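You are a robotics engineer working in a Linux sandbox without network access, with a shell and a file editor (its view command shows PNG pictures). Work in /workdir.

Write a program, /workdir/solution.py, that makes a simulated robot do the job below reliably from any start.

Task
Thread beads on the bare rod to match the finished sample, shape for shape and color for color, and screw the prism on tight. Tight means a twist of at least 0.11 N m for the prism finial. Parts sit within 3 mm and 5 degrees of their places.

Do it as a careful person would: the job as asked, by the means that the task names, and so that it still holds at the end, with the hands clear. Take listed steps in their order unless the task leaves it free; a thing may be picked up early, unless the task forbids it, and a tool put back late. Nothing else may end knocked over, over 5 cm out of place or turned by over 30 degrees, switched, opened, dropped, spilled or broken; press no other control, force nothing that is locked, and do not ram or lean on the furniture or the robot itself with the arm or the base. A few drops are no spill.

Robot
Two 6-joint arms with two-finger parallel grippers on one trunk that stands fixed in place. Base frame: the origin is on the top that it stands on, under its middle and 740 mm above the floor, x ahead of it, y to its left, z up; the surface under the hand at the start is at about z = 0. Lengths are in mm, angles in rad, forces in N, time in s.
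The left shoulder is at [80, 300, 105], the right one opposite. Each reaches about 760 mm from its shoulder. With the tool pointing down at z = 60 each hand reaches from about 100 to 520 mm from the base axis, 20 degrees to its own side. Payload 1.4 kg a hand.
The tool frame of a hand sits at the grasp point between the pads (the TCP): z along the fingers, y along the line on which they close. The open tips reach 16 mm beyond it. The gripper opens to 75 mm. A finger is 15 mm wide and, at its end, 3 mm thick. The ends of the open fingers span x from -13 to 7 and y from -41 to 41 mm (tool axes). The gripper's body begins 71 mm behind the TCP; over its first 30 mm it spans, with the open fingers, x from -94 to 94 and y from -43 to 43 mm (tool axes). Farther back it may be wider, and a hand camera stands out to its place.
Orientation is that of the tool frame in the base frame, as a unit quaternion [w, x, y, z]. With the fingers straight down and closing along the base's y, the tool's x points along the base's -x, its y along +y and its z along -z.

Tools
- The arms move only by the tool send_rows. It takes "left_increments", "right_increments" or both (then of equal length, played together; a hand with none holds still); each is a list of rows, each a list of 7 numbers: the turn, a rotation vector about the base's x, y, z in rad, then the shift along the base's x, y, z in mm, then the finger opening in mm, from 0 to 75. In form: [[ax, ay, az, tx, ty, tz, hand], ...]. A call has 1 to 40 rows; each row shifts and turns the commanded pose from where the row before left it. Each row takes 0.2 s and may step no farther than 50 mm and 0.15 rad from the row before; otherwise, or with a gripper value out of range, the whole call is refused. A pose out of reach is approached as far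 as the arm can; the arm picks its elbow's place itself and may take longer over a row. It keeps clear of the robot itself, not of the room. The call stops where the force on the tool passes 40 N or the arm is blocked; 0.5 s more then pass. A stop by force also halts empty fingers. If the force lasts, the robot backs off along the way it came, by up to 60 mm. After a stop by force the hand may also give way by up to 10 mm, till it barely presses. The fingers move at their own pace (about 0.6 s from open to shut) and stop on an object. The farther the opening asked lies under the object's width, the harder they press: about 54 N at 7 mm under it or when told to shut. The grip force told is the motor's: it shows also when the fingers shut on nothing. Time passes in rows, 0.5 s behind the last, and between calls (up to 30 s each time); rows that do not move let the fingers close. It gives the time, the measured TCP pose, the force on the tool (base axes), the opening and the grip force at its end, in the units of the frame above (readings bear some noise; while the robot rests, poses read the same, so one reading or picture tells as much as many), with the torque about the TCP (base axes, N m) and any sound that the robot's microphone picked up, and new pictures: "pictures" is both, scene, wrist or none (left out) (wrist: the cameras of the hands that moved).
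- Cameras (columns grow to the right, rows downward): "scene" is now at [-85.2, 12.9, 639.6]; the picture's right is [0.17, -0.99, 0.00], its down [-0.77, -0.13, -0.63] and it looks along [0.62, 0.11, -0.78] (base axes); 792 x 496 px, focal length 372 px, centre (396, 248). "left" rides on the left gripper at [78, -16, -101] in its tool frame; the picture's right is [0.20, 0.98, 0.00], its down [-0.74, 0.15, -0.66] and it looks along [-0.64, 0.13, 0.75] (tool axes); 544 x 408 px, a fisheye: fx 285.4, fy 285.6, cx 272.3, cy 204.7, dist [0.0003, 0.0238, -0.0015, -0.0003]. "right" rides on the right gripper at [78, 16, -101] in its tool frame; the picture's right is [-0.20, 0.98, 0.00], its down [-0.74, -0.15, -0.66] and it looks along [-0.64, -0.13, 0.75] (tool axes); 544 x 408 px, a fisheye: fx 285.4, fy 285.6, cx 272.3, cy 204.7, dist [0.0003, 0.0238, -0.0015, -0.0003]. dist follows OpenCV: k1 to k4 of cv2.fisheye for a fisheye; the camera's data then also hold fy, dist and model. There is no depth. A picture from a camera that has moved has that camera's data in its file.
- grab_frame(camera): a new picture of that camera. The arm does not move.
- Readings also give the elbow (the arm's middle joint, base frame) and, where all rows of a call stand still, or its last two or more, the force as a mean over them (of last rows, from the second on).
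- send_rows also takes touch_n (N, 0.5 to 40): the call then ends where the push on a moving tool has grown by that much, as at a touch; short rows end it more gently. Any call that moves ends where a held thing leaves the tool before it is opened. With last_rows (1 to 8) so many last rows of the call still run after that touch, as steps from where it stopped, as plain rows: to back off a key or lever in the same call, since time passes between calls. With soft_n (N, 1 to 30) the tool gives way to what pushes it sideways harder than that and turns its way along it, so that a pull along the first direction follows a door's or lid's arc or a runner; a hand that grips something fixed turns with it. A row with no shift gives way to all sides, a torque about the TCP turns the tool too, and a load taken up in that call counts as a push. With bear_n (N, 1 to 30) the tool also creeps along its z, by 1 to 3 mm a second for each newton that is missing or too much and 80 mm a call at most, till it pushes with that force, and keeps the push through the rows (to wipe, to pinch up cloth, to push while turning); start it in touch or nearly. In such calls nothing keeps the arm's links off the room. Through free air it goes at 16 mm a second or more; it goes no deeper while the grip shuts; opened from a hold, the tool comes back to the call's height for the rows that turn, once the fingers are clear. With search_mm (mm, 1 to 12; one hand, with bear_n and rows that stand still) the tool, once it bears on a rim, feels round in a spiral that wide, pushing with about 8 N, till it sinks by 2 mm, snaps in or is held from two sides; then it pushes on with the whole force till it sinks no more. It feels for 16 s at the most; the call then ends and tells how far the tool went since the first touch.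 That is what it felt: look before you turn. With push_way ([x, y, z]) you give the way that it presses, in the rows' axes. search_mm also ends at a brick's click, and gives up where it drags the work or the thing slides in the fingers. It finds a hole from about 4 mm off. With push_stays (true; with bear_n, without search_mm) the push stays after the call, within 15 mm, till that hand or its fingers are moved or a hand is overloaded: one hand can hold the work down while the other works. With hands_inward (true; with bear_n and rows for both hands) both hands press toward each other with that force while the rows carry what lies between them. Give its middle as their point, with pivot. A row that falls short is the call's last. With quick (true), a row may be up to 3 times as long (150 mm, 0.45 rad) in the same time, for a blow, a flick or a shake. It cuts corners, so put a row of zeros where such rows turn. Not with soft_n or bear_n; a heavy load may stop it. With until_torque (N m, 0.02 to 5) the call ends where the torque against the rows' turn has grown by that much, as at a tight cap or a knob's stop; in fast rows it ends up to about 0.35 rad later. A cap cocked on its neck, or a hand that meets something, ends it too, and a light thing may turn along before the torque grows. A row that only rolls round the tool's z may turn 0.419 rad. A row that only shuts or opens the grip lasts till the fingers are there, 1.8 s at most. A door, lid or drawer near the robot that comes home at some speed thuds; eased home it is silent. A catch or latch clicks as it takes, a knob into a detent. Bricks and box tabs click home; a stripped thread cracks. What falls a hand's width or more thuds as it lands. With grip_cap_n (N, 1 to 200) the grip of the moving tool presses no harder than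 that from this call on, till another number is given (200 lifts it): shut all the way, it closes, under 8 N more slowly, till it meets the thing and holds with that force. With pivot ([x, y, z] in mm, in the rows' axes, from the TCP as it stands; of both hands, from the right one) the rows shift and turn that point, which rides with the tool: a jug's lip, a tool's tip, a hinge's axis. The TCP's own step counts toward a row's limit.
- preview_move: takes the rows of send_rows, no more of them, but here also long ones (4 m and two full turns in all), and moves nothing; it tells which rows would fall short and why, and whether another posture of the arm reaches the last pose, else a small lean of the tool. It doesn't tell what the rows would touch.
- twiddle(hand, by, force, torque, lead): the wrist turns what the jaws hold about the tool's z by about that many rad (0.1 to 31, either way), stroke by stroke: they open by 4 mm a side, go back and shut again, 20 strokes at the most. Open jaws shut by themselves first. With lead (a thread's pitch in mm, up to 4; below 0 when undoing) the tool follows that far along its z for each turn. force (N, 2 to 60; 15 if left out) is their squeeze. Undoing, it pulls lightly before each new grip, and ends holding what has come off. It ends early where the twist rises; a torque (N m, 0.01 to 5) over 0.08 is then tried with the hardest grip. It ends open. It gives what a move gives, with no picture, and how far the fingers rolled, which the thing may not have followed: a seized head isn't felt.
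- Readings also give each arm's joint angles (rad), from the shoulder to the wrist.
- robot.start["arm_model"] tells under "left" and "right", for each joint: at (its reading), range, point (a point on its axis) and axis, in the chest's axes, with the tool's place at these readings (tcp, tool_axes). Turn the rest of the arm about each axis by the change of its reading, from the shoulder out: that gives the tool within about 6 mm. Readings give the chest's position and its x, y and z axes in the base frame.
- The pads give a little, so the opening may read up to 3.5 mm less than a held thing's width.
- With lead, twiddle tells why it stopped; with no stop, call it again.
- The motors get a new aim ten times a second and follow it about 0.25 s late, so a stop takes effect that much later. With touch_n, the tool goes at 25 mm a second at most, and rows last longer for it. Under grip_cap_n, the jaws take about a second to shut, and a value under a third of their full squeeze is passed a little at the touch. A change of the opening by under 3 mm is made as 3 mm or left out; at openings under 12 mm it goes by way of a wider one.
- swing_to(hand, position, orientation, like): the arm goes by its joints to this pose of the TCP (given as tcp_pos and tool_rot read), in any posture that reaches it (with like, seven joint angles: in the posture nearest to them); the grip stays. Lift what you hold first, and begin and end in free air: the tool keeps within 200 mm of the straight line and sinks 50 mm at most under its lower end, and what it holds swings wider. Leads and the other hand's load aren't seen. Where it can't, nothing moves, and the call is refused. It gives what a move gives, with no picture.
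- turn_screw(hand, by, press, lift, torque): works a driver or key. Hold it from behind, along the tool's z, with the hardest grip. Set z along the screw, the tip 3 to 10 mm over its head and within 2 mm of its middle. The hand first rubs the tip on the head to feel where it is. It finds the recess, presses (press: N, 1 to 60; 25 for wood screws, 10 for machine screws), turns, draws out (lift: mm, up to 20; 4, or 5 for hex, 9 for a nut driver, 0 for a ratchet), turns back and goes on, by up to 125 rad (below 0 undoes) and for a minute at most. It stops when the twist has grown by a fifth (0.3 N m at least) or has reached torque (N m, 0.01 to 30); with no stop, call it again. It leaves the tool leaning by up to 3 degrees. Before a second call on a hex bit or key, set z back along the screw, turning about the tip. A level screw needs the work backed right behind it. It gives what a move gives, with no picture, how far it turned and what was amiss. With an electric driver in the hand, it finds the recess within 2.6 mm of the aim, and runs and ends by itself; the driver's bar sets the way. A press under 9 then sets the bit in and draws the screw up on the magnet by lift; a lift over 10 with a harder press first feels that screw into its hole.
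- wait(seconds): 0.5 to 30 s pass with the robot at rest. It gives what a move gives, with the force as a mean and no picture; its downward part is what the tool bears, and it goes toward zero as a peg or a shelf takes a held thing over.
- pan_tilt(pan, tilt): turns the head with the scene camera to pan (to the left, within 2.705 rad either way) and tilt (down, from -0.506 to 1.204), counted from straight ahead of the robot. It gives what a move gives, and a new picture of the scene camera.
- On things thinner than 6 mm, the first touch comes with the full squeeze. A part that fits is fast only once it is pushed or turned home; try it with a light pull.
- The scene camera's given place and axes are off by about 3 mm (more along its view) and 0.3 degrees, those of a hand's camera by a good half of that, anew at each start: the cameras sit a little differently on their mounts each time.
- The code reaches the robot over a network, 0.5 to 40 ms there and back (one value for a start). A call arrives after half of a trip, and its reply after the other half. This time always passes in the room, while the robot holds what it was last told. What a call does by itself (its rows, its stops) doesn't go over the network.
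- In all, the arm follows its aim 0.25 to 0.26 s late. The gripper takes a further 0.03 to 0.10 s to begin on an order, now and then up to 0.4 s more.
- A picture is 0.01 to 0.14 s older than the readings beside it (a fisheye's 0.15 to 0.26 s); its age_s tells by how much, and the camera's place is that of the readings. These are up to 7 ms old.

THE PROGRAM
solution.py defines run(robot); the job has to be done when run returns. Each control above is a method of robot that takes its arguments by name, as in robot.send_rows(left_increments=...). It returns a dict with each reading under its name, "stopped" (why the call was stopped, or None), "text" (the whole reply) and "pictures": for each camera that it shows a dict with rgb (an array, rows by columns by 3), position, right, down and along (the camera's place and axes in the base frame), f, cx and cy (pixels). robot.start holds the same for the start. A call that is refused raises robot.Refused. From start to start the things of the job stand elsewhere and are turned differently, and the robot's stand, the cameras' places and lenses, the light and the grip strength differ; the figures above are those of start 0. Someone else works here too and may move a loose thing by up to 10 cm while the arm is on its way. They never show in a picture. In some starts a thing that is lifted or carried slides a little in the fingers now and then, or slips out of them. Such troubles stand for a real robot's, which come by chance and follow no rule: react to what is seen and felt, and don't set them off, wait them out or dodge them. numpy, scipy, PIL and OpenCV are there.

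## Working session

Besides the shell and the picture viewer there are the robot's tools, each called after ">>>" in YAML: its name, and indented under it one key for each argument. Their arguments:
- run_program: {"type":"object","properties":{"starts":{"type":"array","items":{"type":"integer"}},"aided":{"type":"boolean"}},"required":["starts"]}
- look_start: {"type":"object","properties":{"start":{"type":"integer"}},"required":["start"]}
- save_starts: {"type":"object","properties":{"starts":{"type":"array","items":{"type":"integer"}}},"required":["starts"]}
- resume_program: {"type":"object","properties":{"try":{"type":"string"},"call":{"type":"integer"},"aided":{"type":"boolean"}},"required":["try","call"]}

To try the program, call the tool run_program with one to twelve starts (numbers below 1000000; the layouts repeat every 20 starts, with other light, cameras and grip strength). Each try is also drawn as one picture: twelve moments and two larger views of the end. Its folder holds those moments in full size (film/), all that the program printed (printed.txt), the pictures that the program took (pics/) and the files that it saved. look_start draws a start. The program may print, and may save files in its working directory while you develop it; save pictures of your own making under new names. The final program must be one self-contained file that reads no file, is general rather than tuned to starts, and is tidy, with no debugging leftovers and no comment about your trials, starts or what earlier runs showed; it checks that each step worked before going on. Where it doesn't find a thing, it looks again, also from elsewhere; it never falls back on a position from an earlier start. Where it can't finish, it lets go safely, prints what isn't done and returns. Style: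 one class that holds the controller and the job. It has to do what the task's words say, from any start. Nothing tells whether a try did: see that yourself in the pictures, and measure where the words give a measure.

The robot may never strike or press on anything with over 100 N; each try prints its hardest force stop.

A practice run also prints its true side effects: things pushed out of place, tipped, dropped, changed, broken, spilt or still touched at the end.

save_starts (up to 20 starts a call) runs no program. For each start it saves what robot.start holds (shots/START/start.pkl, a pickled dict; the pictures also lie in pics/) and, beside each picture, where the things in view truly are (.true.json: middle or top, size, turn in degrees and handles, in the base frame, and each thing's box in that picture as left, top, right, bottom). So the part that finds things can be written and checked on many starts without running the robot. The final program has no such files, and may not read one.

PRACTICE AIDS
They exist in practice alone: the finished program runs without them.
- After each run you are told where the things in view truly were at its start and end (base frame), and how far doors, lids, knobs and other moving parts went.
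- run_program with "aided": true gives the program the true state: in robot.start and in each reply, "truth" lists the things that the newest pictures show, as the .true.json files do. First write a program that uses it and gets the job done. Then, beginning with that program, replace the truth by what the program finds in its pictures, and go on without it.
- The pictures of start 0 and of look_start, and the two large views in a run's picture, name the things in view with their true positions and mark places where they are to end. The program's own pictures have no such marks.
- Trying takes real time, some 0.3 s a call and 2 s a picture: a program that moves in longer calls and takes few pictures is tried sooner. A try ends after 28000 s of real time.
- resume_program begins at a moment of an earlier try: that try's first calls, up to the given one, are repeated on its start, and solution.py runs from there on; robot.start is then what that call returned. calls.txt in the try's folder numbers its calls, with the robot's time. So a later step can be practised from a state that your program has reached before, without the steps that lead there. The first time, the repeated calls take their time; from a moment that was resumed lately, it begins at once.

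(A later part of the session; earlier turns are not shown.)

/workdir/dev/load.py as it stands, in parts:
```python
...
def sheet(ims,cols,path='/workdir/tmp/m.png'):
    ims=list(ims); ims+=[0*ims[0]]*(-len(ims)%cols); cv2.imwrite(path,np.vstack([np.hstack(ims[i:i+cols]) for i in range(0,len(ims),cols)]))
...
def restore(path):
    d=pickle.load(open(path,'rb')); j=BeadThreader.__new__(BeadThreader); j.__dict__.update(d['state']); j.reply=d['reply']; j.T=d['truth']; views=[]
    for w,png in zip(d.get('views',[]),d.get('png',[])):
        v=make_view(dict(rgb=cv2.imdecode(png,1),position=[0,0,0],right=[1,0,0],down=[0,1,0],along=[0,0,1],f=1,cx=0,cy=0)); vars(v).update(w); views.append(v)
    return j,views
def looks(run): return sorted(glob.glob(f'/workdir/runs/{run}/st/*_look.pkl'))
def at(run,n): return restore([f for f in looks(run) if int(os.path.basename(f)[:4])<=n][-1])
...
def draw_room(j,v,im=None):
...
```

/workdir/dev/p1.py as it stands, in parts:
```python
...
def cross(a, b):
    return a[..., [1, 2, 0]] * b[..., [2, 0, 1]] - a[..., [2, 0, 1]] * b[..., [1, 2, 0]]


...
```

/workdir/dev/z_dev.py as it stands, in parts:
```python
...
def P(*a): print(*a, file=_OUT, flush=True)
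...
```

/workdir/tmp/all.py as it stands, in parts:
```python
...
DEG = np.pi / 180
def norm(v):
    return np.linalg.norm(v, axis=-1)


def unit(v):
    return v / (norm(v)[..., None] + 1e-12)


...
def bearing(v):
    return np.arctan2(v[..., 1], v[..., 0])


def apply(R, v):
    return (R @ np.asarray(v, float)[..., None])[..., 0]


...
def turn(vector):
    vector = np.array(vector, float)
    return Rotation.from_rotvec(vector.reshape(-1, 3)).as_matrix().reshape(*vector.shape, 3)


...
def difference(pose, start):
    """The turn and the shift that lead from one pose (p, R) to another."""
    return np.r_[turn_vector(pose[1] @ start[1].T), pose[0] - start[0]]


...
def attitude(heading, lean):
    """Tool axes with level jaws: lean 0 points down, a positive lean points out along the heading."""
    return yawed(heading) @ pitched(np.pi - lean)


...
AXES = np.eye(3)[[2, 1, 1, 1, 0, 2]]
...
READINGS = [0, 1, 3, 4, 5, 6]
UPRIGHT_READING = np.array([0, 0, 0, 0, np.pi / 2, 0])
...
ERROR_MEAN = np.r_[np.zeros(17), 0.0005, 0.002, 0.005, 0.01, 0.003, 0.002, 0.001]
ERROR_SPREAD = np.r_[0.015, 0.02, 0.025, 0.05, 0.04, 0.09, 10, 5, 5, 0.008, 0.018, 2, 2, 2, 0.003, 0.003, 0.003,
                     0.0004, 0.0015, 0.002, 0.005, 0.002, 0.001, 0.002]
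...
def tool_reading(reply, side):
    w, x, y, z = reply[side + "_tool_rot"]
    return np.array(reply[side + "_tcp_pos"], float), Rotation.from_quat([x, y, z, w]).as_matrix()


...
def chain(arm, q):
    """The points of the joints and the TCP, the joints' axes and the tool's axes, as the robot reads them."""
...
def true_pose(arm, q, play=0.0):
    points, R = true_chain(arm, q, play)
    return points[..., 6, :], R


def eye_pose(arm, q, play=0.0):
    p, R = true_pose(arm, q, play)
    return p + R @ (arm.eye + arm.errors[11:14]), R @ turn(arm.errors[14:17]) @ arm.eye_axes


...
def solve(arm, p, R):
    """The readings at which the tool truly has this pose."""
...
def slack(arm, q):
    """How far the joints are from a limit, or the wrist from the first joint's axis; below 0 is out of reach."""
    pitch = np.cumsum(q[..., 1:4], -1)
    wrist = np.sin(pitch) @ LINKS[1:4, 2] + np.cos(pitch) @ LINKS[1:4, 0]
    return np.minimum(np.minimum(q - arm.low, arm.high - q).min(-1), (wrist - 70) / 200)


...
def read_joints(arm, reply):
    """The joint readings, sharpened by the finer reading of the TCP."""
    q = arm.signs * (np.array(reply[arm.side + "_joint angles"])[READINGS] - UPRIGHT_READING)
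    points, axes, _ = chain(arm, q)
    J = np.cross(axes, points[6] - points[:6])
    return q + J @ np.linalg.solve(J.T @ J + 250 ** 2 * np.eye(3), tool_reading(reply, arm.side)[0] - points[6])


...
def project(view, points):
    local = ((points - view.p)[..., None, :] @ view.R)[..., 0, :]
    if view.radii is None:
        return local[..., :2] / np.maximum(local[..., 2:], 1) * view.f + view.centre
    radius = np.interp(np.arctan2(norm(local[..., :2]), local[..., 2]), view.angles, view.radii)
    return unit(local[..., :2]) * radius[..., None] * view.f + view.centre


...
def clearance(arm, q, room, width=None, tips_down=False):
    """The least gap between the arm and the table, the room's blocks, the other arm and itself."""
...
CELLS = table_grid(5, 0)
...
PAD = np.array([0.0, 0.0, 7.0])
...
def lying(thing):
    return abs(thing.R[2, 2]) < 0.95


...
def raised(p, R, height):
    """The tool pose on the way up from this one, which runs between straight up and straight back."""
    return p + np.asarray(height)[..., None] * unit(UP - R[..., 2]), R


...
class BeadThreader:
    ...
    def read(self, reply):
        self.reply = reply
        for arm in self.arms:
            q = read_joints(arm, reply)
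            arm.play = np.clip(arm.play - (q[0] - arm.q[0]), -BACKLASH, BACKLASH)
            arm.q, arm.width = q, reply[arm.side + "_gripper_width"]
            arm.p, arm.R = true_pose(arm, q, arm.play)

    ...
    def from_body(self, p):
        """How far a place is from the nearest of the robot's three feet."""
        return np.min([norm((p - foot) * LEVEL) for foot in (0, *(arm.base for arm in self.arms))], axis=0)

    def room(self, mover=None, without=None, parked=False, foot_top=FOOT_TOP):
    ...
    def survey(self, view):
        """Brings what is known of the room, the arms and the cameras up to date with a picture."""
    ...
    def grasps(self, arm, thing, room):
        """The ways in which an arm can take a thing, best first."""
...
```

View /workdir/tmp/m.png

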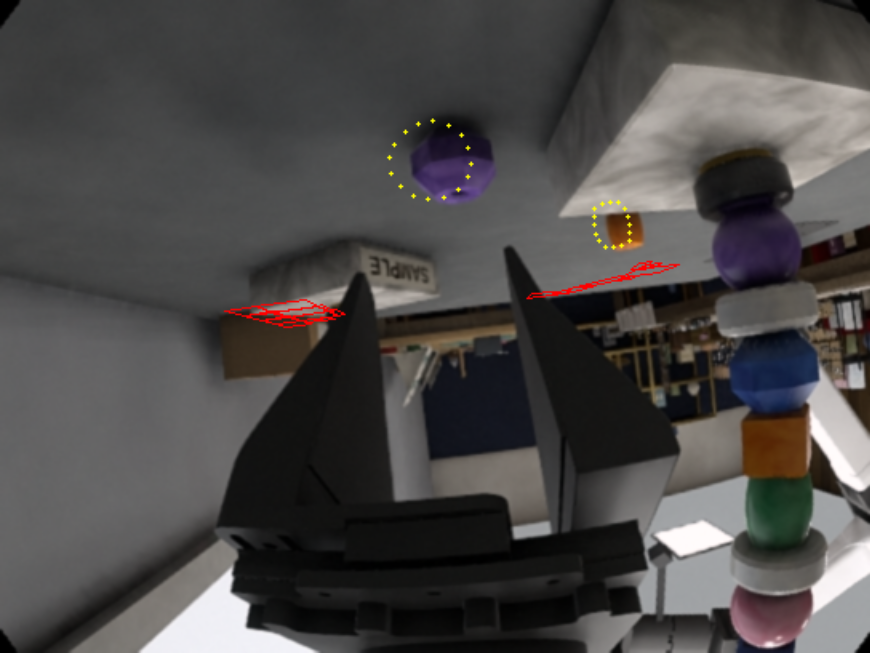

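```bash
cd /workdir && cat > dev/sights.py <<'E'
exec(open('/workdir/dev/load.py').read())
def gather(run):
    L=pickle.load(open(f'/workdir/runs/{run}/log.pkl','rb')); T={}; Tt={}; hist={'left':[], 'right':[]}
    j0=restore(looks(run)[0])[0]; A={a.side:a for a in j0.arms}; t=0; prev={}
    for n,k,o in L:
        if 'left_tcp_pos' in o and n!='grab_frame':
            t=o['t']
            for h in A:
                q=read_joints(A[h],o)
                if not hist[h] or np.abs(q-hist[h][-1]).max()>0.01: hist[h].append(q)
        if n=='grab_frame' and k['camera']!='scene': Tt[k['camera'],t]=o.get('truth') or []; prev[k['camera'],t]=hist[k['camera']][-2]
    seen={}
    for f in looks(run):
        st=pickle.load(open(f,'rb'))['state']
        for th in [st['rod'],st['sample']]+st['loose']:
            if th is None or (th.kind!='stand' and lying(th)): continue
            for (key,dz),s in th.sights.items():
                if key not in Tt: continue
                c=[x for x in Tt[key] if norm(np.array(x['centre'][:2])-th.p[:2])<25 and (x['centre'][2]>100 and 'bead' not in x['name'] and 'prism' not in x['name'] if th.kind=='stand' else x['centre'][2]<20)]
                if c: seen[key,c[0]['name'],tuple(c[0]['centre']),dz]=(key[0],key[1],s.state,s.way,np.r_[c[0]['centre'][:2],th.p[2]+dz],s.doubt,prev[key])
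    return A,list(seen.values())
if __name__=='__main__':
    for run in sys.argv[1:]: pickle.dump(gather(run),open(f'/workdir/tmp/s_{run}.pkl','wb'))
E
time python3 dev/sights.py $(ls runs | grep -E "^030")
cat > tmp/a.py <<'E'
exec(open('dev/load.py').read())
from scipy.optimize import least_squares
def model(a,st,x,ex):
    a.errors=ERROR_MEAN+x[:24]*ERROR_SPREAD; q=st[:,:6].copy(); y=x[24:]
    if ex=='gain': q=q+0.01*y*(q-q.mean(0))
    if ex=='sin': q=q+0.01*(y[:6]*np.sin(q)+y[6:]*np.cos(q))
    if ex=='sin2': q=q+0.005*(y[:6]*np.sin(2*q)+y[6:]*np.cos(2*q))
    if ex=='dir': q=q+0.005*y*np.tanh((q-st[:,7:])/0.02)
    if ex=='link': LINKS[:]=L0+2*y.reshape(6,3)
    if ex=='axes': AXES[:]=unit(A0+0.01*y.reshape(6,3))
    r=eye_pose(a,q,st[:,6]); LINKS[:]=L0; AXES[:]=A0; return r
LINKS=LINKS.astype(float); L0=LINKS.copy(); A0=AXES.copy()
N=dict(none=0,gain=6,sin=12,sin2=12,dir=6,link=18,axes=18)
def go(run,h,ex,show=False):
    A,S=pickle.load(open(f'tmp/s_{run}.pkl','rb')); S=[s for s in S if s[0]==h]; a=A[h]
    t=np.array([s[1] for s in S]); st=np.array([np.r_[s[2],s[6]] for s in S]); W=np.array([s[3] for s in S]); Pn=np.array([s[4] for s in S])
    w=1/np.sqrt(np.array([len(set(t[norm(st[:,:6]-s[:6])<.25])) for s in st]))
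    def miss(x):
        p,R=model(a,st,x,ex); return np.cross(apply(R,W),Pn-p)
    r=least_squares(lambda x:np.r_[(miss(x)*w[:,None]/.7).ravel(),x],np.zeros(24+N[ex]),loss='soft_l1',f_scale=3,max_nfev=15)
    m=norm(miss(r.x)); per=np.array([np.median(m[t==u]) for u in np.unique(t)])
    print(run,h,ex,len(S),'cost',round(r.cost),'med',np.median(m).round(2),'worst views',np.sort(per)[::-1][:4].round(1),r.x[24:].round(1))
    if show:
        print(a.errors*np.r_[[57]*6,1,1,1,57,57,1,1,1,[57]*10])
        for u in np.unique(t)[:45]: print(round(u),st[t==u][0,:6],np.sort(m[t==u]).round(1))
if __name__=='__main__':
    for ex in N: go('030_start42','right',ex,ex=='none')
E
python3 tmp/a.py
```

```text
030_start42 right none 393 cost 337 med 6.55 worst views [11.3 10.7 10.5 10. ] []
[  0.23  -0.3   -0.15  -7.14  -0.57   1.8  -26.41  -4.74   2.17  -0.72  -0.46   1.69  -2.63  -2.76  -0.26  -0.11   0.04   0.04   0.11   0.09   1.88  -0.05  -0.2    0.15]
84 [ 1.06 -0.31  1.69  1.18  0.02  0.03] [0.8 1.7 2.3 2.3 2.3 2.7 2.9 3.1 5. ]
90 [ 0.4   0.37  1.42  1.42 -0.04  0.26] [0.2 0.3 0.6 1.1]
96 [ 0.13 -0.34  1.85  1.32 -0.42 -1.23] [0.1 0.6 0.6 0.8 0.8 0.9 0.9 0.9 1.  1.4]
104 [1.42 0.2  1.54 1.27 0.28 1.77] [0.7 1.  1.1 1.3 1.4 1.9 2.  2.3 2.7]
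114 [ 1.11 -0.4   2.12  0.81  0.2  -0.72] [0.5 0.6 0.7 0.7 0.9 1.  1.1 1.3 1.5 2.4]
119 [ 0.48 -0.12  1.28  1.43 -0.31 -0.4 ] [0.7 0.7 1.2 1.5]
127 [1.04 0.03 1.16 1.35 0.7  0.61] [1.1]
130 [ 0.79 -0.03  1.22  1.39  0.17  0.18] [0.4 0.7 0.8 1.4]
286 [ 1.18  0.11  2.03  0.41 -0.33 -0.43] [0.5 0.6 0.8 0.8 1.1 1.6]
302 [1.14 0.01 2.19 0.25 0.04 0.01] [0.5 1.3 1.4 1.6 1.9]
436 [ 1.02  0.28  1.85  0.41 -0.22 -0.26] [2.1 2.4 2.9]
827 [1.42 0.44 1.59 0.57 0.4  0.43] [2.6]
889 [ 0.45  0.71  1.15  1.06 -0.73 -1.16] [4.7 5.2]
921 [ 0.44  0.75  1.11  1.12 -0.78 -1.24] [5.9 6.3]
946 [ 0.35  0.26  1.55  1.05 -0.37 -0.79] [0.9 1.  1.3]
976 [ 0.44  0.75  1.1   1.12 -0.78 -1.24] [6.2 6.5]
1001 [ 0.39  0.37  1.43  1.09 -0.35 -0.8 ] [1.  1.2 1.3 1.4]
1024 [ 0.43  0.75  1.1   1.12 -0.79 -1.24] [6.1 6.6]
1049 [ 0.35  0.18  1.65  0.91 -0.44 -0.71] [0.5 0.7 0.9 1. ]
1072 [ 0.44  0.76  1.1   1.13 -0.78 -1.24] [6.2 6.5]
1075 [ 0.5   0.78  1.01  1.12 -0.68 -1.09] [7.4 7.8]
1099 [ 0.43  0.76  1.1   1.13 -0.79 -1.24] [6.2 6.4]
1130 [ 0.43  0.75  1.1   1.13 -0.79 -1.25] [6.  6.3]
1162 [ 0.43  0.76  1.08  1.15 -0.79 -1.25] [6.7 6.9]
1190 [ 0.43  0.76  1.08  1.15 -0.79 -1.26] [6.7 6.9]
1222 [ 0.46  0.77  1.06  1.14 -0.75 -1.2 ] [6.9 7.2]
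1247 [ 0.37  0.43  1.37  1.02 -0.56 -0.87] [1.5 1.6 1.9]
1268 [ 0.44  0.76  1.1   1.12 -0.79 -1.2 ] [6.3 6.8]
1273 [ 0.49  0.66  1.3   0.68 -0.15 -0.21] [1.9]
1277 [ 0.45  0.8   1.01  1.2  -0.79 -1.26] [8.2 8.3]
1302 [ 0.32  0.26  1.54  0.95 -0.55 -0.77] [1.1 1.5 1.9]
1324 [ 0.44  0.75  1.1   1.12 -0.78 -1.2 ] [6.1 6.6]
1355 [ 0.44  0.78  1.05  1.16 -0.79 -1.23] [7.1 7.5]
1384 [ 0.36  0.15  1.68  0.83 -0.48 -0.61] [0.4 0.5 1.  1.1]
1405 [ 0.44  0.77  1.06  1.16 -0.79 -1.23] [6.9 7.4]
1434 [ 0.44  0.76  1.08  1.14 -0.78 -1.21] [6.7 7.2]
1462 [ 0.44  0.76  1.09  1.12 -0.78 -1.2 ] [6.1 6.5]
1486 [ 0.35  0.24  1.61  0.88 -0.52 -0.71] [0.7 0.7 1.3]
1510 [ 0.44  0.77  1.06  1.16 -0.79 -1.23] [6.7 6.9]
1533 [ 0.35  0.27  1.57  0.93 -0.51 -0.76] [0.8 0.8 1.3]
1556 [ 0.45  0.75  1.07  1.14 -0.75 -1.17] [6.4 7.2]
1580 [ 0.38  0.42  1.4   1.1  -0.4  -0.84] [1.3 1.6 1.7 1.7]
1603 [ 0.44  0.78  1.05  1.17 -0.8  -1.23] [7.3 7.5]
1628 [ 0.39  0.31  1.5   1.07 -0.34 -0.7 ] [1.1 1.2 1.2 1.3 1.4]
1650 [ 0.45  0.77  1.05  1.16 -0.75 -1.19] [7.2 7.4]
030_start42 right gain 393 cost 257 med 4.17 worst views [8.2 7.9 7.6 7.1] [ 1.7  2.5  1.   1.4 -0.9  0.7]
030_start42 right sin 393 cost 210 med 3.54 worst views [7.3 7.1 6.7 6.2] [ 2.5  2.   0.5  1.   0.7  0.8  0.8 -0.5 -1.2 -0.9 -4.5  0.6]
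030_start42 right sin2 393 cost 211 med 3.82 worst views [7.9 7.6 7.3 6.8] [ 1.6  1.6 -1.2 -0.   1.9  0.3 -0.9 -0.5  0.  -1.4 -3.2  0.4]
030_start42 right dir 393 cost 267 med 4.78 worst views [10.2  9.4  8.8  8. ] [ 0.7  0.1 -0.1 -0.5  1.1  0.5]
030_start42 right link 393 cost 217 med 3.35 worst views [6.7 6.7 6.3 5.8] [ 3.3  0.6  0.3 -1.   0.6  2.6  0.9  0.6 -0.1 -0.2  0.6  0.8 -0.2 -1.  -0.1  0.9 -1.6 -0.1]
030_start42 right axes 393 cost 210 med 3.74 worst views [7.5 7.5 7.1 6.6] [-0.9  0.3 -0.   0.  -0.  -1.5  0.1 -0.  -0.   0.4 -0.   0.1 -0.   1.1  0.2 -0.1 -0.3 -0. ]
real	0m24.783s
user	0m22.802s
sys	0m1.569s
```

```bash
cd /workdir && cat > tmp/b.py <<'E'
__name__='x'; exec(open('tmp/a.py').read())
A,S=pickle.load(open('tmp/s_030_start42.pkl','rb')); S=[s for s in S if s[0]=='right']; a=A['right']
t=np.array([s[1] for s in S]); st=np.array([np.r_[s[2],s[6]] for s in S]); W=np.array([s[3] for s in S]); Pn=np.array([s[4] for s in S])
w=((t>85)&(t<800))*1.
def miss(x):
    p,R=model(a,st,x,'none'); return np.cross(apply(R,W),Pn-p)
r=least_squares(lambda x:np.r_[(miss(x)*w[:,None]/.7).ravel(),x],np.zeros(24),loss='soft_l1',f_scale=3,max_nfev=15)
p,R=model(a,st,r.x,'none'); D=apply(R,W); print(a.errors*np.r_[[57]*6,1,1,1,57,57,1,1,1,[57]*10])
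for u in np.unique(t)[:30]:
    k=t==u; q=st[k][0,:6]; M=np.eye(3)-D[k][:,:,None]*D[k][:,None]; d=np.linalg.solve(M.sum(0)+.02*np.eye(3),apply(M,(Pn-p)[k]).sum(0))
    off=true_pose(a,q)[0]-chain(a,q)[0][6]
    print(round(u),q,k.sum(),'model off',off,round(norm(off),1),'fix',d,'->',round(norm(off+d),1))
E
python3 tmp/b.py
```

```text
[  0.5   -0.11  -0.26  -7.01  -0.47   2.06 -24.76  -5.96   4.03  -0.36  -0.81   1.8    0.01  -0.38   0.14  -0.     0.01   0.04   0.14   0.09   0.65   0.     0.12   0.24]
84 [ 1.06 -0.31  1.69  1.18  0.02  0.03] 9 model off [-20.51  20.76  14.63] 32.6 fix [-2.65  2.78  0.13] -> 36.2
90 [ 0.4   0.37  1.42  1.42 -0.04  0.26] 4 model off [-2.82 10.81 -0.82] 11.2 fix [ 0.56 -0.63 -0.71] -> 10.5
96 [ 0.13 -0.34  1.85  1.32 -0.42 -1.23] 10 model off [-3.17  1.92 13.66] 14.2 fix [-0.09 -0.21  0.05] -> 14.2
104 [1.42 0.2  1.54 1.27 0.28 1.77] 9 model off [-27.43  24.57   5.83] 37.3 fix [ 0.11 -0.08 -0.04] -> 37.1
114 [ 1.11 -0.4   2.12  0.81  0.2  -0.72] 10 model off [-22.15  18.19  14.72] 32.2 fix [ 0.26 -0.05 -0.12] -> 32.0
119 [ 0.48 -0.12  1.28  1.43 -0.31 -0.4 ] 4 model off [-9.08 11.82 16.66] 22.4 fix [-0.08  0.12  0.78] -> 23.0
127 [1.04 0.03 1.16 1.35 0.7  0.61] 1 model off [-21.4   21.88  15.03] 34.1 fix [-0.21 -0.01 -0.68] -> 33.9
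130 [ 0.79 -0.03  1.22  1.39  0.17  0.18] 4 model off [-14.44  19.63  15.84] 29.1 fix [-0.51  0.22 -0.11] -> 29.4
286 [ 1.18  0.11  2.03  0.41 -0.33 -0.43] 6 model off [-22.63  17.04  12.54] 31.0 fix [1.03 0.71 0.29] -> 30.8
302 [1.14 0.01 2.19 0.25 0.04 0.01] 5 model off [-22.38  17.48  15.98] 32.6 fix [-0.55  0.54 -0.48] -> 33.0
436 [ 1.02  0.28  1.85  0.41 -0.22 -0.26] 3 model off [-19.58  16.94  13.7 ] 29.3 fix [-0.99  1.09 -0.35] -> 30.4
827 [1.42 0.44 1.59 0.57 0.4  0.43] 1 model off [-29.55  20.64   8.99] 37.1 fix [ 0.39 -0.78  0.79] -> 36.6
889 [ 0.45  0.71  1.15  1.06 -0.73 -1.16] 2 model off [-7.64  9.    8.33] 14.5 fix [ 7.81 -0.32 -2.95] -> 10.2
921 [ 0.44  0.75  1.11  1.12 -0.78 -1.24] 2 model off [-7.64  8.52  7.38] 13.6 fix [ 9.12 -0.32 -3.18] -> 9.3
946 [ 0.35  0.26  1.55  1.05 -0.37 -0.79] 3 model off [-4.45  8.6  10.35] 14.2 fix [ 0.59 -0.11 -0.5 ] -> 13.6
976 [ 0.44  0.75  1.1   1.12 -0.78 -1.24] 2 model off [-7.64  8.51  7.37] 13.6 fix [ 9.32 -0.27 -3.45] -> 9.3
1001 [ 0.39  0.37  1.43  1.09 -0.35 -0.8 ] 4 model off [-4.7   9.73  9.4 ] 14.3 fix [ 0.42 -0.06 -0.65] -> 13.7
1024 [ 0.43  0.75  1.1   1.12 -0.79 -1.24] 2 model off [-7.64  8.45  7.45] 13.6 fix [ 9.2   0.1  -3.54] -> 9.5
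1049 [ 0.35  0.18  1.65  0.91 -0.44 -0.71] 4 model off [-5.89  8.11 13.05] 16.5 fix [ 1.27  0.94 -0.92] -> 15.8
1072 [ 0.44  0.76  1.1   1.13 -0.78 -1.24] 2 model off [-7.58  8.48  7.24] 13.5 fix [ 9.23 -0.2  -3.63] -> 9.2
1075 [ 0.5   0.78  1.01  1.12 -0.68 -1.09] 2 model off [-8.12 10.41  8.27] 15.6 fix [10.35 -0.27 -4.12] -> 11.2
1099 [ 0.43  0.76  1.1   1.13 -0.79 -1.24] 2 model off [-7.57  8.45  7.22] 13.4 fix [ 9.33 -0.5  -3.29] -> 9.0
1130 [ 0.43  0.75  1.1   1.13 -0.79 -1.25] 2 model off [-7.57  8.4   7.28] 13.5 fix [ 9.13 -0.43 -3.37] -> 9.0
1162 [ 0.43  0.76  1.08  1.15 -0.79 -1.25] 2 model off [-7.55  8.47  7.14] 13.4 fix [ 9.79 -0.4  -3.43] -> 9.2
1190 [ 0.43  0.76  1.08  1.15 -0.79 -1.26] 2 model off [-7.57  8.4   7.07] 13.3 fix [ 9.78 -0.42 -3.57] -> 9.0
1222 [ 0.46  0.77  1.06  1.14 -0.75 -1.2 ] 2 model off [-7.6   9.16  7.27] 13.9 fix [ 9.96 -0.24 -3.71] -> 9.9
1247 [ 0.37  0.43  1.37  1.02 -0.56 -0.87] 3 model off [-6.04  8.41 10.95] 15.1 fix [ 0.45 -0.76 -0.77] -> 13.9
1268 [ 0.44  0.76  1.1   1.12 -0.79 -1.2 ] 2 model off [-7.71  8.54  7.29] 13.6 fix [ 9.48 -0.02 -3.64] -> 9.4
1273 [ 0.49  0.66  1.3   0.68 -0.15 -0.21] 1 model off [-7.51 12.22 13.73] 19.9 fix [ 3.   -2.04 -1.5 ] -> 16.5
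1277 [ 0.45  0.8   1.01  1.2  -0.79 -1.26] 2 model off [-7.67  8.75  6.47] 13.3 fix [11.33 -0.22 -3.98] -> 9.6
```

```bash
cd /workdir && cat > tmp/c.py <<'E'
exec(open('dev/load.py').read())
L=pickle.load(open('runs/030_start42/log.pkl','rb'))
j,(v,)=at('030_start42',580); a=j.arms[1]
for n in list(range(576,583))+list(range(591,597))+[604,605,606]:
    nm,k,o=L[n-1]
    if 'right_tcp_pos' not in o: continue
    q=a.signs*(np.array(o['right_joint angles'])[READINGS]-UPRIGHT_READING); P,_,R=chain(a,q)
    print(n,nm,list(k),o['right_joint angles'],difference((P[6],R),tool_reading(o,'right'))*[57,57,57,1,1,1],o['right_elbow'],P[2],o['chest position'],o['stopped'])
print([ (t['name'],t['centre']) for t in L[579][2]['truth']])
print(L[579][2]['text'])
E
python3 tmp/c.py
```

```text
576 wait ['seconds'] [-0.337, -0.613, 0.0, 1.637, 0.618, 1.606, -0.014] [-0.02 -0.03 -0.11 -0.61 -0.36  0.5 ] [-64.3, -256.9, 320.9] [ -64.47 -256.39  320.93] [0.0, -0.0, 104.8] None
578 send_rows ['right_increments'] [0.449, 0.712, 0.0, 1.154, 1.059, 0.841, -1.155] [ 0.02 -0.04  0.01 -0.02 -0.03  0.54] [234.0, -216.1, 305.0] [ 233.41 -216.45  304.86] [0.0, -0.0, 104.8] None
579 wait ['seconds'] [0.449, 0.714, 0.0, 1.154, 1.059, 0.841, -1.155] [-0.03  0.06  0.01 -0.09  0.03 -0.17] [234.0, -216.1, 305.0] [ 233.77 -216.28  304.52] [0.0, -0.0, 104.8] None
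581 send_rows ['right_increments'] [-0.349, -0.613, 0.0, 1.642, 0.618, 1.581, -0.017] [ 0.01 -0.07  0.09  0.01  0.42  0.02] [-64.1, -255.0, 321.0] [ -63.93 -254.9   320.93] [0.0, -0.0, 104.8] None
582 send_rows ['left_increments'] [-0.349, -0.616, 0.0, 1.642, 0.618, 1.581, -0.016] [-0.03  0.01 -0.01 -0.31  0.2   0.01] [-64.1, -255.0, 321.0] [ -64.54 -254.68  320.48] [0.0, -0.0, 104.8] None
591 send_rows ['left_increments'] [-0.349, -0.616, 0.0, 1.642, 0.618, 1.581, -0.016] [-0.03  0.01 -0.01 -0.31  0.2   0.01] [-64.1, -255.0, 321.0] [ -64.54 -254.68  320.48] [0.0, -0.0, 104.8] None
592 send_rows ['right_increments'] [0.433, 0.744, 0.0, 1.112, 1.11, 0.787, -1.232] [ 0.07 -0.03 -0.05 -0.17  0.2  -0.15] [240.0, -216.9, 299.1] [ 240.44 -216.59  299.24] [0.0, -0.0, 104.8] None
593 send_rows ['right_increments'] [0.438, 0.752, 0.0, 1.105, 1.117, 0.789, -1.236] [-0.02 -0.04  0.09 -0.15  0.25  0.19] [242.0, -215.1, 298.0] [ 241.43 -215.03  297.81] [0.0, -0.0, 104.8] None
594 wait ['seconds'] [0.438, 0.752, 0.0, 1.105, 1.117, 0.789, -1.237] [-0.01 -0.08  0.13 -0.01  0.16  0.39] [242.0, -215.1, 298.0] [ 241.43 -215.03  297.81] [0.0, -0.0, 104.8] None
596 send_rows ['right_increments'] [-0.346, -0.611, 0.0, 1.639, 0.62, 1.587, -0.019] [-0.02  0.02 -0.16 -0.1   0.03  0.07] [-63.9, -255.9, 321.0] [ -63.66 -255.42  321.24] [0.0, -0.0, 104.8] None
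604 send_rows ['right_increments'] [0.351, 0.265, 0.0, 1.548, 1.052, 1.203, -0.791] [-0.09 -0.05  0.05 -0.15  0.06  0.13] [144.0, -269.0, 360.1] [ 143.71 -269.35  359.78] [0.0, -0.0, 104.8] None
605 wait ['seconds'] [0.353, 0.265, 0.0, 1.55, 1.051, 1.203, -0.789] [-0.04 -0.04  0.05 -0.17 -0.01 -0.1 ] [144.0, -269.0, 360.1] [ 143.65 -269.18  359.78] [0.0, -0.0, 104.8] None
[('marble foot', [345.0, -16.0, 132.0]), ('flat onyx bead', [345.0, -16.0, 43.0]), ('round amethyst bead', [345.0, -16.0, 64.0]), ('flat moonstone bead', [345.0, -16.0, 84.0]), ('faceted lapis bead', [345.0, -16.0, 104.0]), ('cube amber bead', [345.0, -16.0, 128.0]), ('barrel jade bead', [345.0, -16.0, 152.0]), ('flat moonstone bead', [345.0, -16.0, 172.0]), ('round rose quartz bead', [345.0, -16.0, 193.0]), ('cube lapis bead', [345.0, -16.0, 217.0]), ('faceted amethyst bead', [441.0, 19.0, 13.0]), ('prism finial', [108.0, 6.0, 17.0]), ('round jade bead', [404.0, -118.0, 14.0]), ('barrel amber bead', [323.0, 139.0, 13.0]), ('finished sample', [525.0, 208.0, 158.0]), ('medium ring cone', [312.0, -405.0, 34.0])]
taken
```

```bash
cd /workdir && python3 dev/sights.py 028_start25 028_start33 028_start34 022_start21 022_start23 022_start31 022_start36 022_start37 022_start47 2>&1 | tail -3; cat > tmp/b.py <<'E'
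__name__='x'; exec(open('tmp/a.py').read())
for f in sorted(glob.glob('tmp/s_0*.pkl')):
  for h in ('left','right'):
    A,S=pickle.load(open(f,'rb')); S=[s for s in S if s[0]==h and s[1]<1000]; a=A[h]
    t=np.array([s[1] for s in S]); st=np.array([np.r_[s[2],s[6]] for s in S]); W=np.array([s[3] for s in S]); Pn=np.array([s[4] for s in S])
    def miss(x):
        p,R=model(a,st,x,'none'); return np.cross(apply(R,W),Pn-p)
    r=least_squares(lambda x:np.r_[(miss(x)/.7).ravel(),x],np.zeros(24),loss='soft_l1',f_scale=1.5,max_nfev=25)
    p,R=model(a,st,r.x,'none'); D=apply(R,W); m=norm(miss(r.x)); print(f[6:-4],h,(a.errors*np.r_[[57]*6,1,1,1,57,57,1,1,1,[57]*10])[:11].round(1),len(set(t)),np.median(m).round(2))
    for u in np.unique(t):
        k=t==u; q=st[k][0,:6]; M=np.eye(3)-D[k][:,:,None]*D[k][:,None]; d=np.linalg.solve(M.sum(0)+.02*np.eye(3),apply(M,(Pn-p)[k]).sum(0))
        if np.min(m[k])>1.9: print('     ',round(u),q,k.sum(),'fix',d.round(1),m[k].round(1)[:5])
E
python3 tmp/b.py
```

```text
022_start21 left [ 0.7  0.7 -0.2  4.1  2.3  8.3 18.4 -1.3 -3.1 -0.  -1.1] 14 0.72
      775 [-1.23 -0.04  2.13  0.29  0.01 -0.11] 3 fix [-1.7 -1.5 -0.6] [2.7 2.  2.3]
022_start21 right [ 0.1  0.1  0.1  1.5  0.9  6.4  8.8 -2.3  0.3 -0.  -0.6] 15 0.43
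022_start23 left [-0.2  0.2  0.3  0.7 -1.2 -8.5  5.6  3.7 -2.8 -0.1 -1. ] 17 0.46
022_start23 right [-0.2  0.6 -0.1 -0.6 -0.5 -0.1  0.5 -1.4 -1.1 -0.1 -1.2] 12 0.4
022_start31 left [ 0.3  0.3 -0.2  0.3  0.9  2.8  4.  -0.8 -2.   0.1 -0.8] 16 0.46
022_start31 right [ -0.8  -0.3  -1.   -2.3  -2.5   1.  -12.3  -4.   -0.2  -0.4  -0.2] 17 0.59
022_start36 left [-0.2  0.2 -0.2  3.9 -0.7  0.8 18.6 -0.4 -4.4  0.1 -0.9] 23 0.61
      635 [ 0.07 -0.07  2.21  0.19  0.03  0.01] 1 fix [ 0.7  1.2 -1.3] [1.9]
022_start36 right [-0.2  0.1  0.4 -0.9 -0.  -1.6 -1.7  1.3 -0.8 -0.2 -0.7] 18 0.54
      952 [ 1.13  0.18  1.94  0.29 -0.13 -0.11] 2 fix [-3.1  0.7  0.7] [2.7 3.3]
022_start37 left [-0.   0.8 -0.6  1.9 -0.5 -1.1  7.9 -0.2 -2.1  0.3 -1.1] 22 0.42
022_start37 right [-0.   0.3 -0.3 -2.6 -0.3  3.4 -8.4 -3.5  1.7 -0.1 -0.7] 32 0.51
      332 [ 0.78  0.79  0.69  1.08  0.04 -0.01] 1 fix [-1.4  2.3 -0.7] [2.8]
022_start47 left [ 0.4  0.4 -0.5  4.1  0.6 -2.  16.8  0.4 -5.2  0.2 -0.8] 22 0.54
022_start47 right [ -0.    1.2  -0.8  -6.4   0.8  -2.7 -24.1   4.3  -0.1   0.4  -1.8] 10 0.76
028_start25 left [-0.2  0.8 -0.1  1.2 -0.9 -1.8  7.3 -0.1 -1.  -0.1 -1.1] 10 0.41
      255 [0.08 0.07 1.91 0.22 0.86 0.56] 1 fix [0.3 0.7 3. ] [3.2]
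028_start25 right [ 0.1 -0.1  0.3 -1.6  1.2 -2.3 -2.   3.  -0.3  0.1 -0.9] 18 0.41
028_start33 left [ 0.5  1.  -0.4  3.3  1.6  0.2 15.7  3.1 -1.9  0.2 -0.9] 14 0.73
028_start33 right [-0.3  0.5  0.6 -0.9 -0.9 -1.   2.1 -0.6 -0.2 -0.1 -1.4] 13 0.47
028_start34 left [-0.3  0.4 -0.2  0.3 -1.2  1.4  4.7 -2.4 -2.3 -0.3 -0.9] 12 0.51
028_start34 right [-1.   0.3  0.1  2.  -2.7 -0.7  9.6 -1.6 -2.6 -0.2 -0.8] 15 0.57
030_start30 left [ 0.8  0.1 -0.4 -1.7  3.   2.9 -6.   2.6  0.1  0.2 -0.5] 17 0.44
030_start30 right [ 0.7  0.7 -1.1 -0.3  1.7  0.2 -0.   0.6 -0.5 -0.2 -1.1] 5 0.43
030_start32 left [-0.7  0.4 -0.5  1.  -2.8 -1.4  7.  -2.9 -1.9  0.1 -0.8] 17 0.53
030_start32 right [ 0.3 -0.1  0.2 -2.5  1.1 -2.7 -7.1  2.5  1.  -0.  -0.4] 15 0.59
030_start36 left [-0.1  0.3 -0.4  4.  -0.7  0.9 18.5 -0.8 -5.3  0.1 -1. ] 14 0.53
      58 [-0.65  0.17  0.82  1.39  0.55  0.54] 1 fix [-0.5  1.1 -2.6] [2.9]
030_start36 right [-0.2  0.7 -1.1 -0.7 -0.1 -1.6 -3.3 -0.7  2.4 -0.2 -0.6] 16 0.64
030_start39 left [ 0.3  0.2 -0.5  0.6  0.7  3.3  3.6 -2.1 -2.7  0.1 -0.8] 15 0.41
030_start39 right [ 0.1  0.7 -0.3  0.6  0.3  0.9  3.9 -0.8 -0.9 -0.1 -1. ] 13 0.46
030_start42 left [-0.8  0.7  0.1  1.8 -2.2  0.8 11.4 -1.2 -2.2  0.  -1.3] 30 0.47
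030_start42 right [  0.2  -0.2  -0.3  -7.   -0.6   1.8 -26.1  -5.6   3.1  -0.6  -0.6] 16 1.01
      827 [1.42 0.44 1.59 0.57 0.4  0.43] 1 fix [ 1.  -1.3  2.3] [2.9]
      889 [ 0.45  0.71  1.15  1.06 -0.73 -1.16] 2 fix [ 5.6  1.3 -0.8] [6.  5.6]
      921 [ 0.44  0.75  1.11  1.12 -0.78 -1.24] 2 fix [ 6.9  1.2 -0.8] [7.2 6.9]
      976 [ 0.44  0.75  1.1   1.12 -0.78 -1.24] 2 fix [ 7.1  1.3 -1. ] [7.4 7.2]
030_start46 left [ 0.4  1.2 -0.6  2.4  1.  -1.  12.4  2.  -3.2 -0.1 -1.4] 17 0.55
030_start46 right [ 0.1  0.4 -1.2  0.2  0.8 -3.5 -0.7  2.5 -2.5 -0.3 -0.5] 15 0.62
030_start48 left [ 0.2  0.6 -1.2  0.9  0.9  0.9  3.7  0.5 -3.9  0.  -1.1] 16 0.56
030_start48 right [  0.2   0.7   0.6  -4.4   0.5   2.9 -16.8  -2.   -0.5  -0.1  -1.7] 13 0.58
      121 [ 0.67  0.47  0.52  1.37 -0.34 -0.32] 1 fix [ 3.1 -1.5 -0.1] [3.5]
030_start51 left [ 0.2  0.6 -0.2  0.2  0.8  2.8  3.7 -0.6 -0.6  0.1 -0.9] 22 0.58
030_start51 right [ -0.6  -0.2  -0.1  -2.7  -2.4   1.2 -10.6  -3.7   0.1  -0.2  -0.5] 13 0.48
```

```bash
cd /workdir && cat > tmp/c.py <<'E'
exec(open('dev/load.py').read())
from scipy.optimize import least_squares
j,(v,)=at('030_start42',580); a=j.arms[1]
a.errors=np.array([0.5,-0.11,-0.26,-7.01,-0.47,2.06,-24.76,-5.96,4.03,-0.36,-0.81,1.8,0.01,-0.38,0.14,-0.,0.01,0.04,0.14,0.09,0.65,0.,0.12,0.24])/np.r_[[57]*6,1,1,1,57,57,1,1,1,[57]*10]
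px=np.array([(675,65),(560,216),(452,165),(624,231),(757,247),(772,370),(775,440),(778,508),(778,615)])/1.6-0.19
X=np.array([(400,-71,31),(400,39,31),(441,19,13),(323,139,13)]+[(345,-16,z) for z in (64,104.5,128,152,193)],float)
def f(x,mode):
    if mode: v.p,v.R=eye_pose(a,v.state[:6]+x,v.state[6])
    else: p,R=eye_pose(a,v.state[:6],v.state[6]); v.p,v.R=p+x[3:]*100,turn(x[:3])@R
    return (project(v,X)-px).ravel()
for mode in (0,1):
    print(f(np.zeros(6),mode)); r=least_squares(f,np.zeros(6),args=(mode,)); print(r.x*([57]*6 if mode else [57]*3+[100]*3),r.fun)
E
python3 tmp/c.py
```

```text
[-27.65 -16.87 -15.18  -4.95 -12.16  -4.32  -6.82  -4.45 -11.79  -3.62  -9.16  -3.81  -7.84  -3.28  -9.18  -2.92 -13.08  -5.11]
[-0.09  0.03  0.46  9.75 -0.61 -4.23] [-1.25 -3.24 -2.72  0.83  2.41  1.19 -0.4  -0.36  0.18  4.15  1.82  1.86  2.64  0.85  0.92 -0.32 -3.41 -4.64]
[-27.65 -16.87 -15.18  -4.95 -12.16  -4.32  -6.82  -4.45 -11.79  -3.62  -9.16  -3.81  -7.84  -3.28  -9.18  -2.92 -13.08  -5.11]
[-0.53  2.69 -3.69  1.92 -0.25 -1.29] [-1.25 -3.24 -2.72  0.83  2.41  1.19 -0.4  -0.36  0.18  4.15  1.82  1.86  2.64  0.85  0.92 -0.32 -3.41 -4.64]
```

```bash
cd /workdir && cat > tmp/c.py <<'E'
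exec(open('dev/load.py').read())
j,(v,)=at('030_start51',720); t=[t for t in j.loose if t.kind=='prism'][0]; print(t.p,t.R[:,2],j.from_body(t.p))
for a in j.arms:
    G=j.grasps(a,t,j.room(a,t,parked=True)); print(a.side,len(G))
    for g in G: print(g.p,round(g.load.lean/DEG),round(g.merit,1),solve(a,g.p,g.R),g.above)
L=pickle.load(open('runs/030_start51/log.pkl','rb'))
for i,(n,k,o) in enumerate(L):
    if n=='preview_move' and i>690: print(i+1,o['text'][:700])
cv2.imwrite('tmp/m.png',cv2.resize(draw_room(j,v),None,fx=1.4,fy=1.4))
E
python3 tmp/c.py; tail -20 runs/030_start51/calls.txt
```

```text
[179.13 315.56  16.  ] [-0.69 -0.72  0.  ] 120.24262469634473
left 0
right 0
692 every row is in reach
699 every row is in reach
700 every row is in reach
701 every row is in reach
708 every row is in reach
709 every row is in reach
710 every row is in reach
717 every row is in reach
718 every row is in reach
719 every row is in reach
704 1027.5 s grab_frame
705 1032.2 s send_rows
706 1033.2 s wait
707 1033.3 s grab_frame
708 1034.8 s preview_move
709 1034.8 s preview_move
710 1034.8 s preview_move
711 1039.8 s send_rows
712 1040.8 s wait
713 1040.8 s grab_frame
714 1045.5 s send_rows
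715 1046.6 s wait
716 1046.6 s grab_frame
717 1048.1 s preview_move
718 1048.1 s preview_move
719 1048.1 s preview_move
720 1053.2 s send_rows
721 1054.2 s wait
722 1054.2 s grab_frame
723 1059.0 s send_rows
```

View /workdir/tmp/m.png

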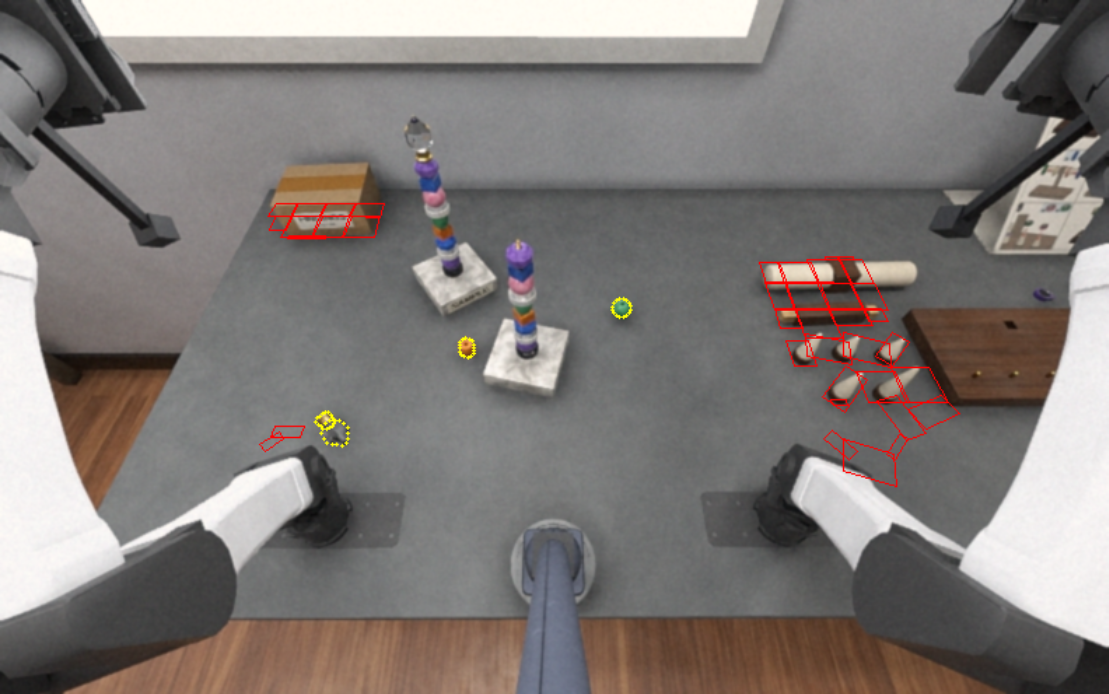

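```bash
cd /workdir && cat > tmp/c.py <<'E'
exec(open('dev/load.py').read())
j,(v,)=at('030_start51',720); t=[t for t in j.loose if t.kind=='prism'][0]; print(t.p,t.R[:,2],j.from_body(t.p))
for a in j.arms:
  room=j.room(a,t,parked=True); c=j.clutter; j.clutter=[]; bare=j.room(a,t,parked=True); j.clutter=c
  for dh in (0,180):
    for lean in np.arange(-45,46,7.5):
        R=attitude(bearing(t.R[:,2])+dh*DEG,lean*DEG); p=t.p-R@PAD
        q=solve(a,*raised(p,R,[0,30,60]))
        if slack(a,q).max()>-.15: print(a.side,dh,lean,'slack',slack(a,q),'gap',clearance(a,q,room,47,True).round(),clearance(a,q,bare,47,True).round(),q[0],q[2])
print(a.low,a.high)
E
python3 tmp/c.py
```

```text
[179.13 315.56  16.  ] [-0.69 -0.72  0.  ] 120.24262469634473
left 0 -45.0 slack [-0.16 -0.07  0.03] gap [-29. -44. -43.] [-29. -44. -43.] [-1.49 -0.18  2.86  1.02 -0.57  0.65] [-1.63 -0.31  2.67  1.41 -0.49  0.51]
left 0 -37.5 slack [-0.16 -0.06  0.05] gap [-32. -43. -42.] [-32. -43. -42.] [-1.37 -0.41  2.86  1.08 -0.53  0.83] [-1.52 -0.49  2.65  1.45 -0.47  0.67]
left 0 -30.0 slack [-0.15 -0.04 -0.01] gap [-36. -48. -46.] [-36. -48. -46.] [-1.2  -0.62  2.85  1.14 -0.48  1.04] [-1.35 -0.65  2.63  1.46 -0.44  0.88]
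left 0 -22.5 slack [-0.12 -0.07 -0.06] gap [-42. -53. -47.] [-42. -53. -47.] [-0.98 -0.77  2.82  1.17 -0.39  1.3 ] [-1.12 -0.78  2.59  1.46 -0.37  1.16]
left 0 -15.0 slack [-0.09 -0.08 -0.08] gap [-50. -51. -44.] [-50. -51. -44.] [-0.71 -0.85  2.79  1.18 -0.27  1.59] [-0.81 -0.85  2.55  1.44 -0.27  1.49]
left 0 -7.5 slack [-0.06 -0.06 -0.07] gap [-52. -45. -39.] [-52. -45. -39.] [-0.44 -0.84  2.75  1.18 -0.13  1.86] [-0.48 -0.84  2.51  1.43 -0.13  1.82]
left 0 0.0 slack [-0.08 -0.08 -0.09] gap [-48. -37. -30.] [-48. -37. -30.] [-0.2  -0.76  2.7   1.2  -0.01  2.1 ] [-0.19 -0.77  2.46  1.44 -0.01  2.11]
left 180 -45.0 slack [ 0.21  0.08 -0.04] gap [-16. -18.  -7.] [ 4. 32. 37.] [ 0.5   0.44  2.18  1.29  0.19 -0.26] [ 0.53  0.37  2.    1.54  0.17 -0.24]
left 180 -37.5 slack [0.27 0.14 0.02] gap [-13. -18.  -9.] [19. 35. 36.] [ 0.49  0.31  2.24  1.23  0.17 -0.3 ] [ 0.51  0.24  2.06  1.48  0.16 -0.28]
left 180 -30.0 slack [0.33 0.2  0.07] gap [-17. -14.  -9.] [28. 35. 36.] [ 0.47  0.18  2.3   1.17  0.14 -0.34] [ 0.49  0.11  2.12  1.43  0.14 -0.32]
left 180 -22.5 slack [0.33 0.25 0.12] gap [-18. -11.  -4.] [26. 31. 36.] [ 0.44  0.04  2.37  1.11  0.12 -0.38] [ 0.46 -0.03  2.18  1.37  0.11 -0.36]
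left 180 -15.0 slack [0.27 0.3  0.17] gap [-18. -16.   2.] [22. 28. 30.] [ 0.41 -0.11  2.43  1.06  0.08 -0.43] [ 0.42 -0.17  2.23  1.33  0.08 -0.41]
left 180 -7.5 slack [0.21 0.3  0.21] gap [-22. -15.   8.] [15. 23. 24.] [ 0.36 -0.25  2.49  1.02  0.04 -0.48] [ 0.37 -0.32  2.29  1.29  0.04 -0.47]
left 180 0.0 slack [0.15 0.25 0.24] gap [-22.  -8.  14.] [11. 14. 17.] [ 0.3  -0.4   2.55  0.99 -0.02 -0.54] [ 0.3  -0.46  2.34  1.26 -0.02 -0.55]
left 180 7.5 slack [0.09 0.19 0.21] gap [-18.  -2.   8.] [6. 6. 8.] [ 0.22 -0.55  2.61  0.96 -0.09 -0.62] [ 0.2  -0.6   2.39  1.23 -0.09 -0.64]
left 180 15.0 slack [0.04 0.12 0.1 ] gap [-13.  -1.  -1.] [-5. -1. -1.] [ 0.11 -0.69  2.66  0.96 -0.18 -0.72] [ 0.06 -0.73  2.44  1.23 -0.19 -0.76]
left 180 22.5 slack [-0.01  0.03  0.01] gap [-15. -12.  -9.] [-15. -12.  -9.] [-0.04 -0.82  2.71  0.97 -0.3  -0.85] [-0.13 -0.83  2.48  1.25 -0.32 -0.94]
left 180 30.0 slack [-0.05 -0.04 -0.06] gap [-24. -22. -16.] [-24. -22. -16.] [-0.24 -0.91  2.75  1.01 -0.46 -1.02] [-0.41 -0.89  2.51  1.31 -0.5  -1.2 ]
left 180 37.5 slack [-0.08 -0.08 -0.08] gap [-31. -31. -21.] [-31. -31. -21.] [-0.49 -0.93  2.78  1.07 -0.63 -1.27] [-0.74 -0.86  2.53  1.43 -0.66 -1.57]
left 180 45.0 slack [-0.1  -0.08 -0.09] gap [-35. -38. -25.] [-35. -38. -25.] [-0.77 -0.84  2.8   1.17 -0.79 -1.61] [-1.06 -0.73  2.56  1.58 -0.75 -2.01]
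right 180 45.0 slack [0.23 0.24 0.22] gap [-45. -46. -43.] [-45. -46. -43.] [1.46 1.1  0.68 0.73 0.48 0.48] [1.49 0.99 0.67 0.85 0.5  0.5 ]
[-1.9  -1.    0.45 -1.5  -1.35 -2.02] [1.9  2.   2.7  1.5  1.35 2.02]
```

```bash
cd /workdir && cat > tmp/c.py <<'E'
exec(open('dev/load.py').read())
m=(norm(CELLS-[180,400,0])<70); last=None; ims=[]
for f in looks('030_start51'):
    d=pickle.load(open(f,'rb')); n=d['state']['occupied'][m].sum()
    if n!=last: print(f,n)
    last=n
    if d['views'][0]['camera'].side=='scene' and len(ims)<6:
        j,(v,)=restore(f)
        if j.rod is not None: j.survey(v)
        ims.append(draw_room(j,v)[100:,:500])
sheet(ims,3)
E
python3 tmp/c.py
```

```text
/workdir/runs/030_start51/st/0007_look.pkl 369
/workdir/runs/030_start51/st/0010_look.pkl 92
/workdir/runs/030_start51/st/0024_look.pkl 24
```

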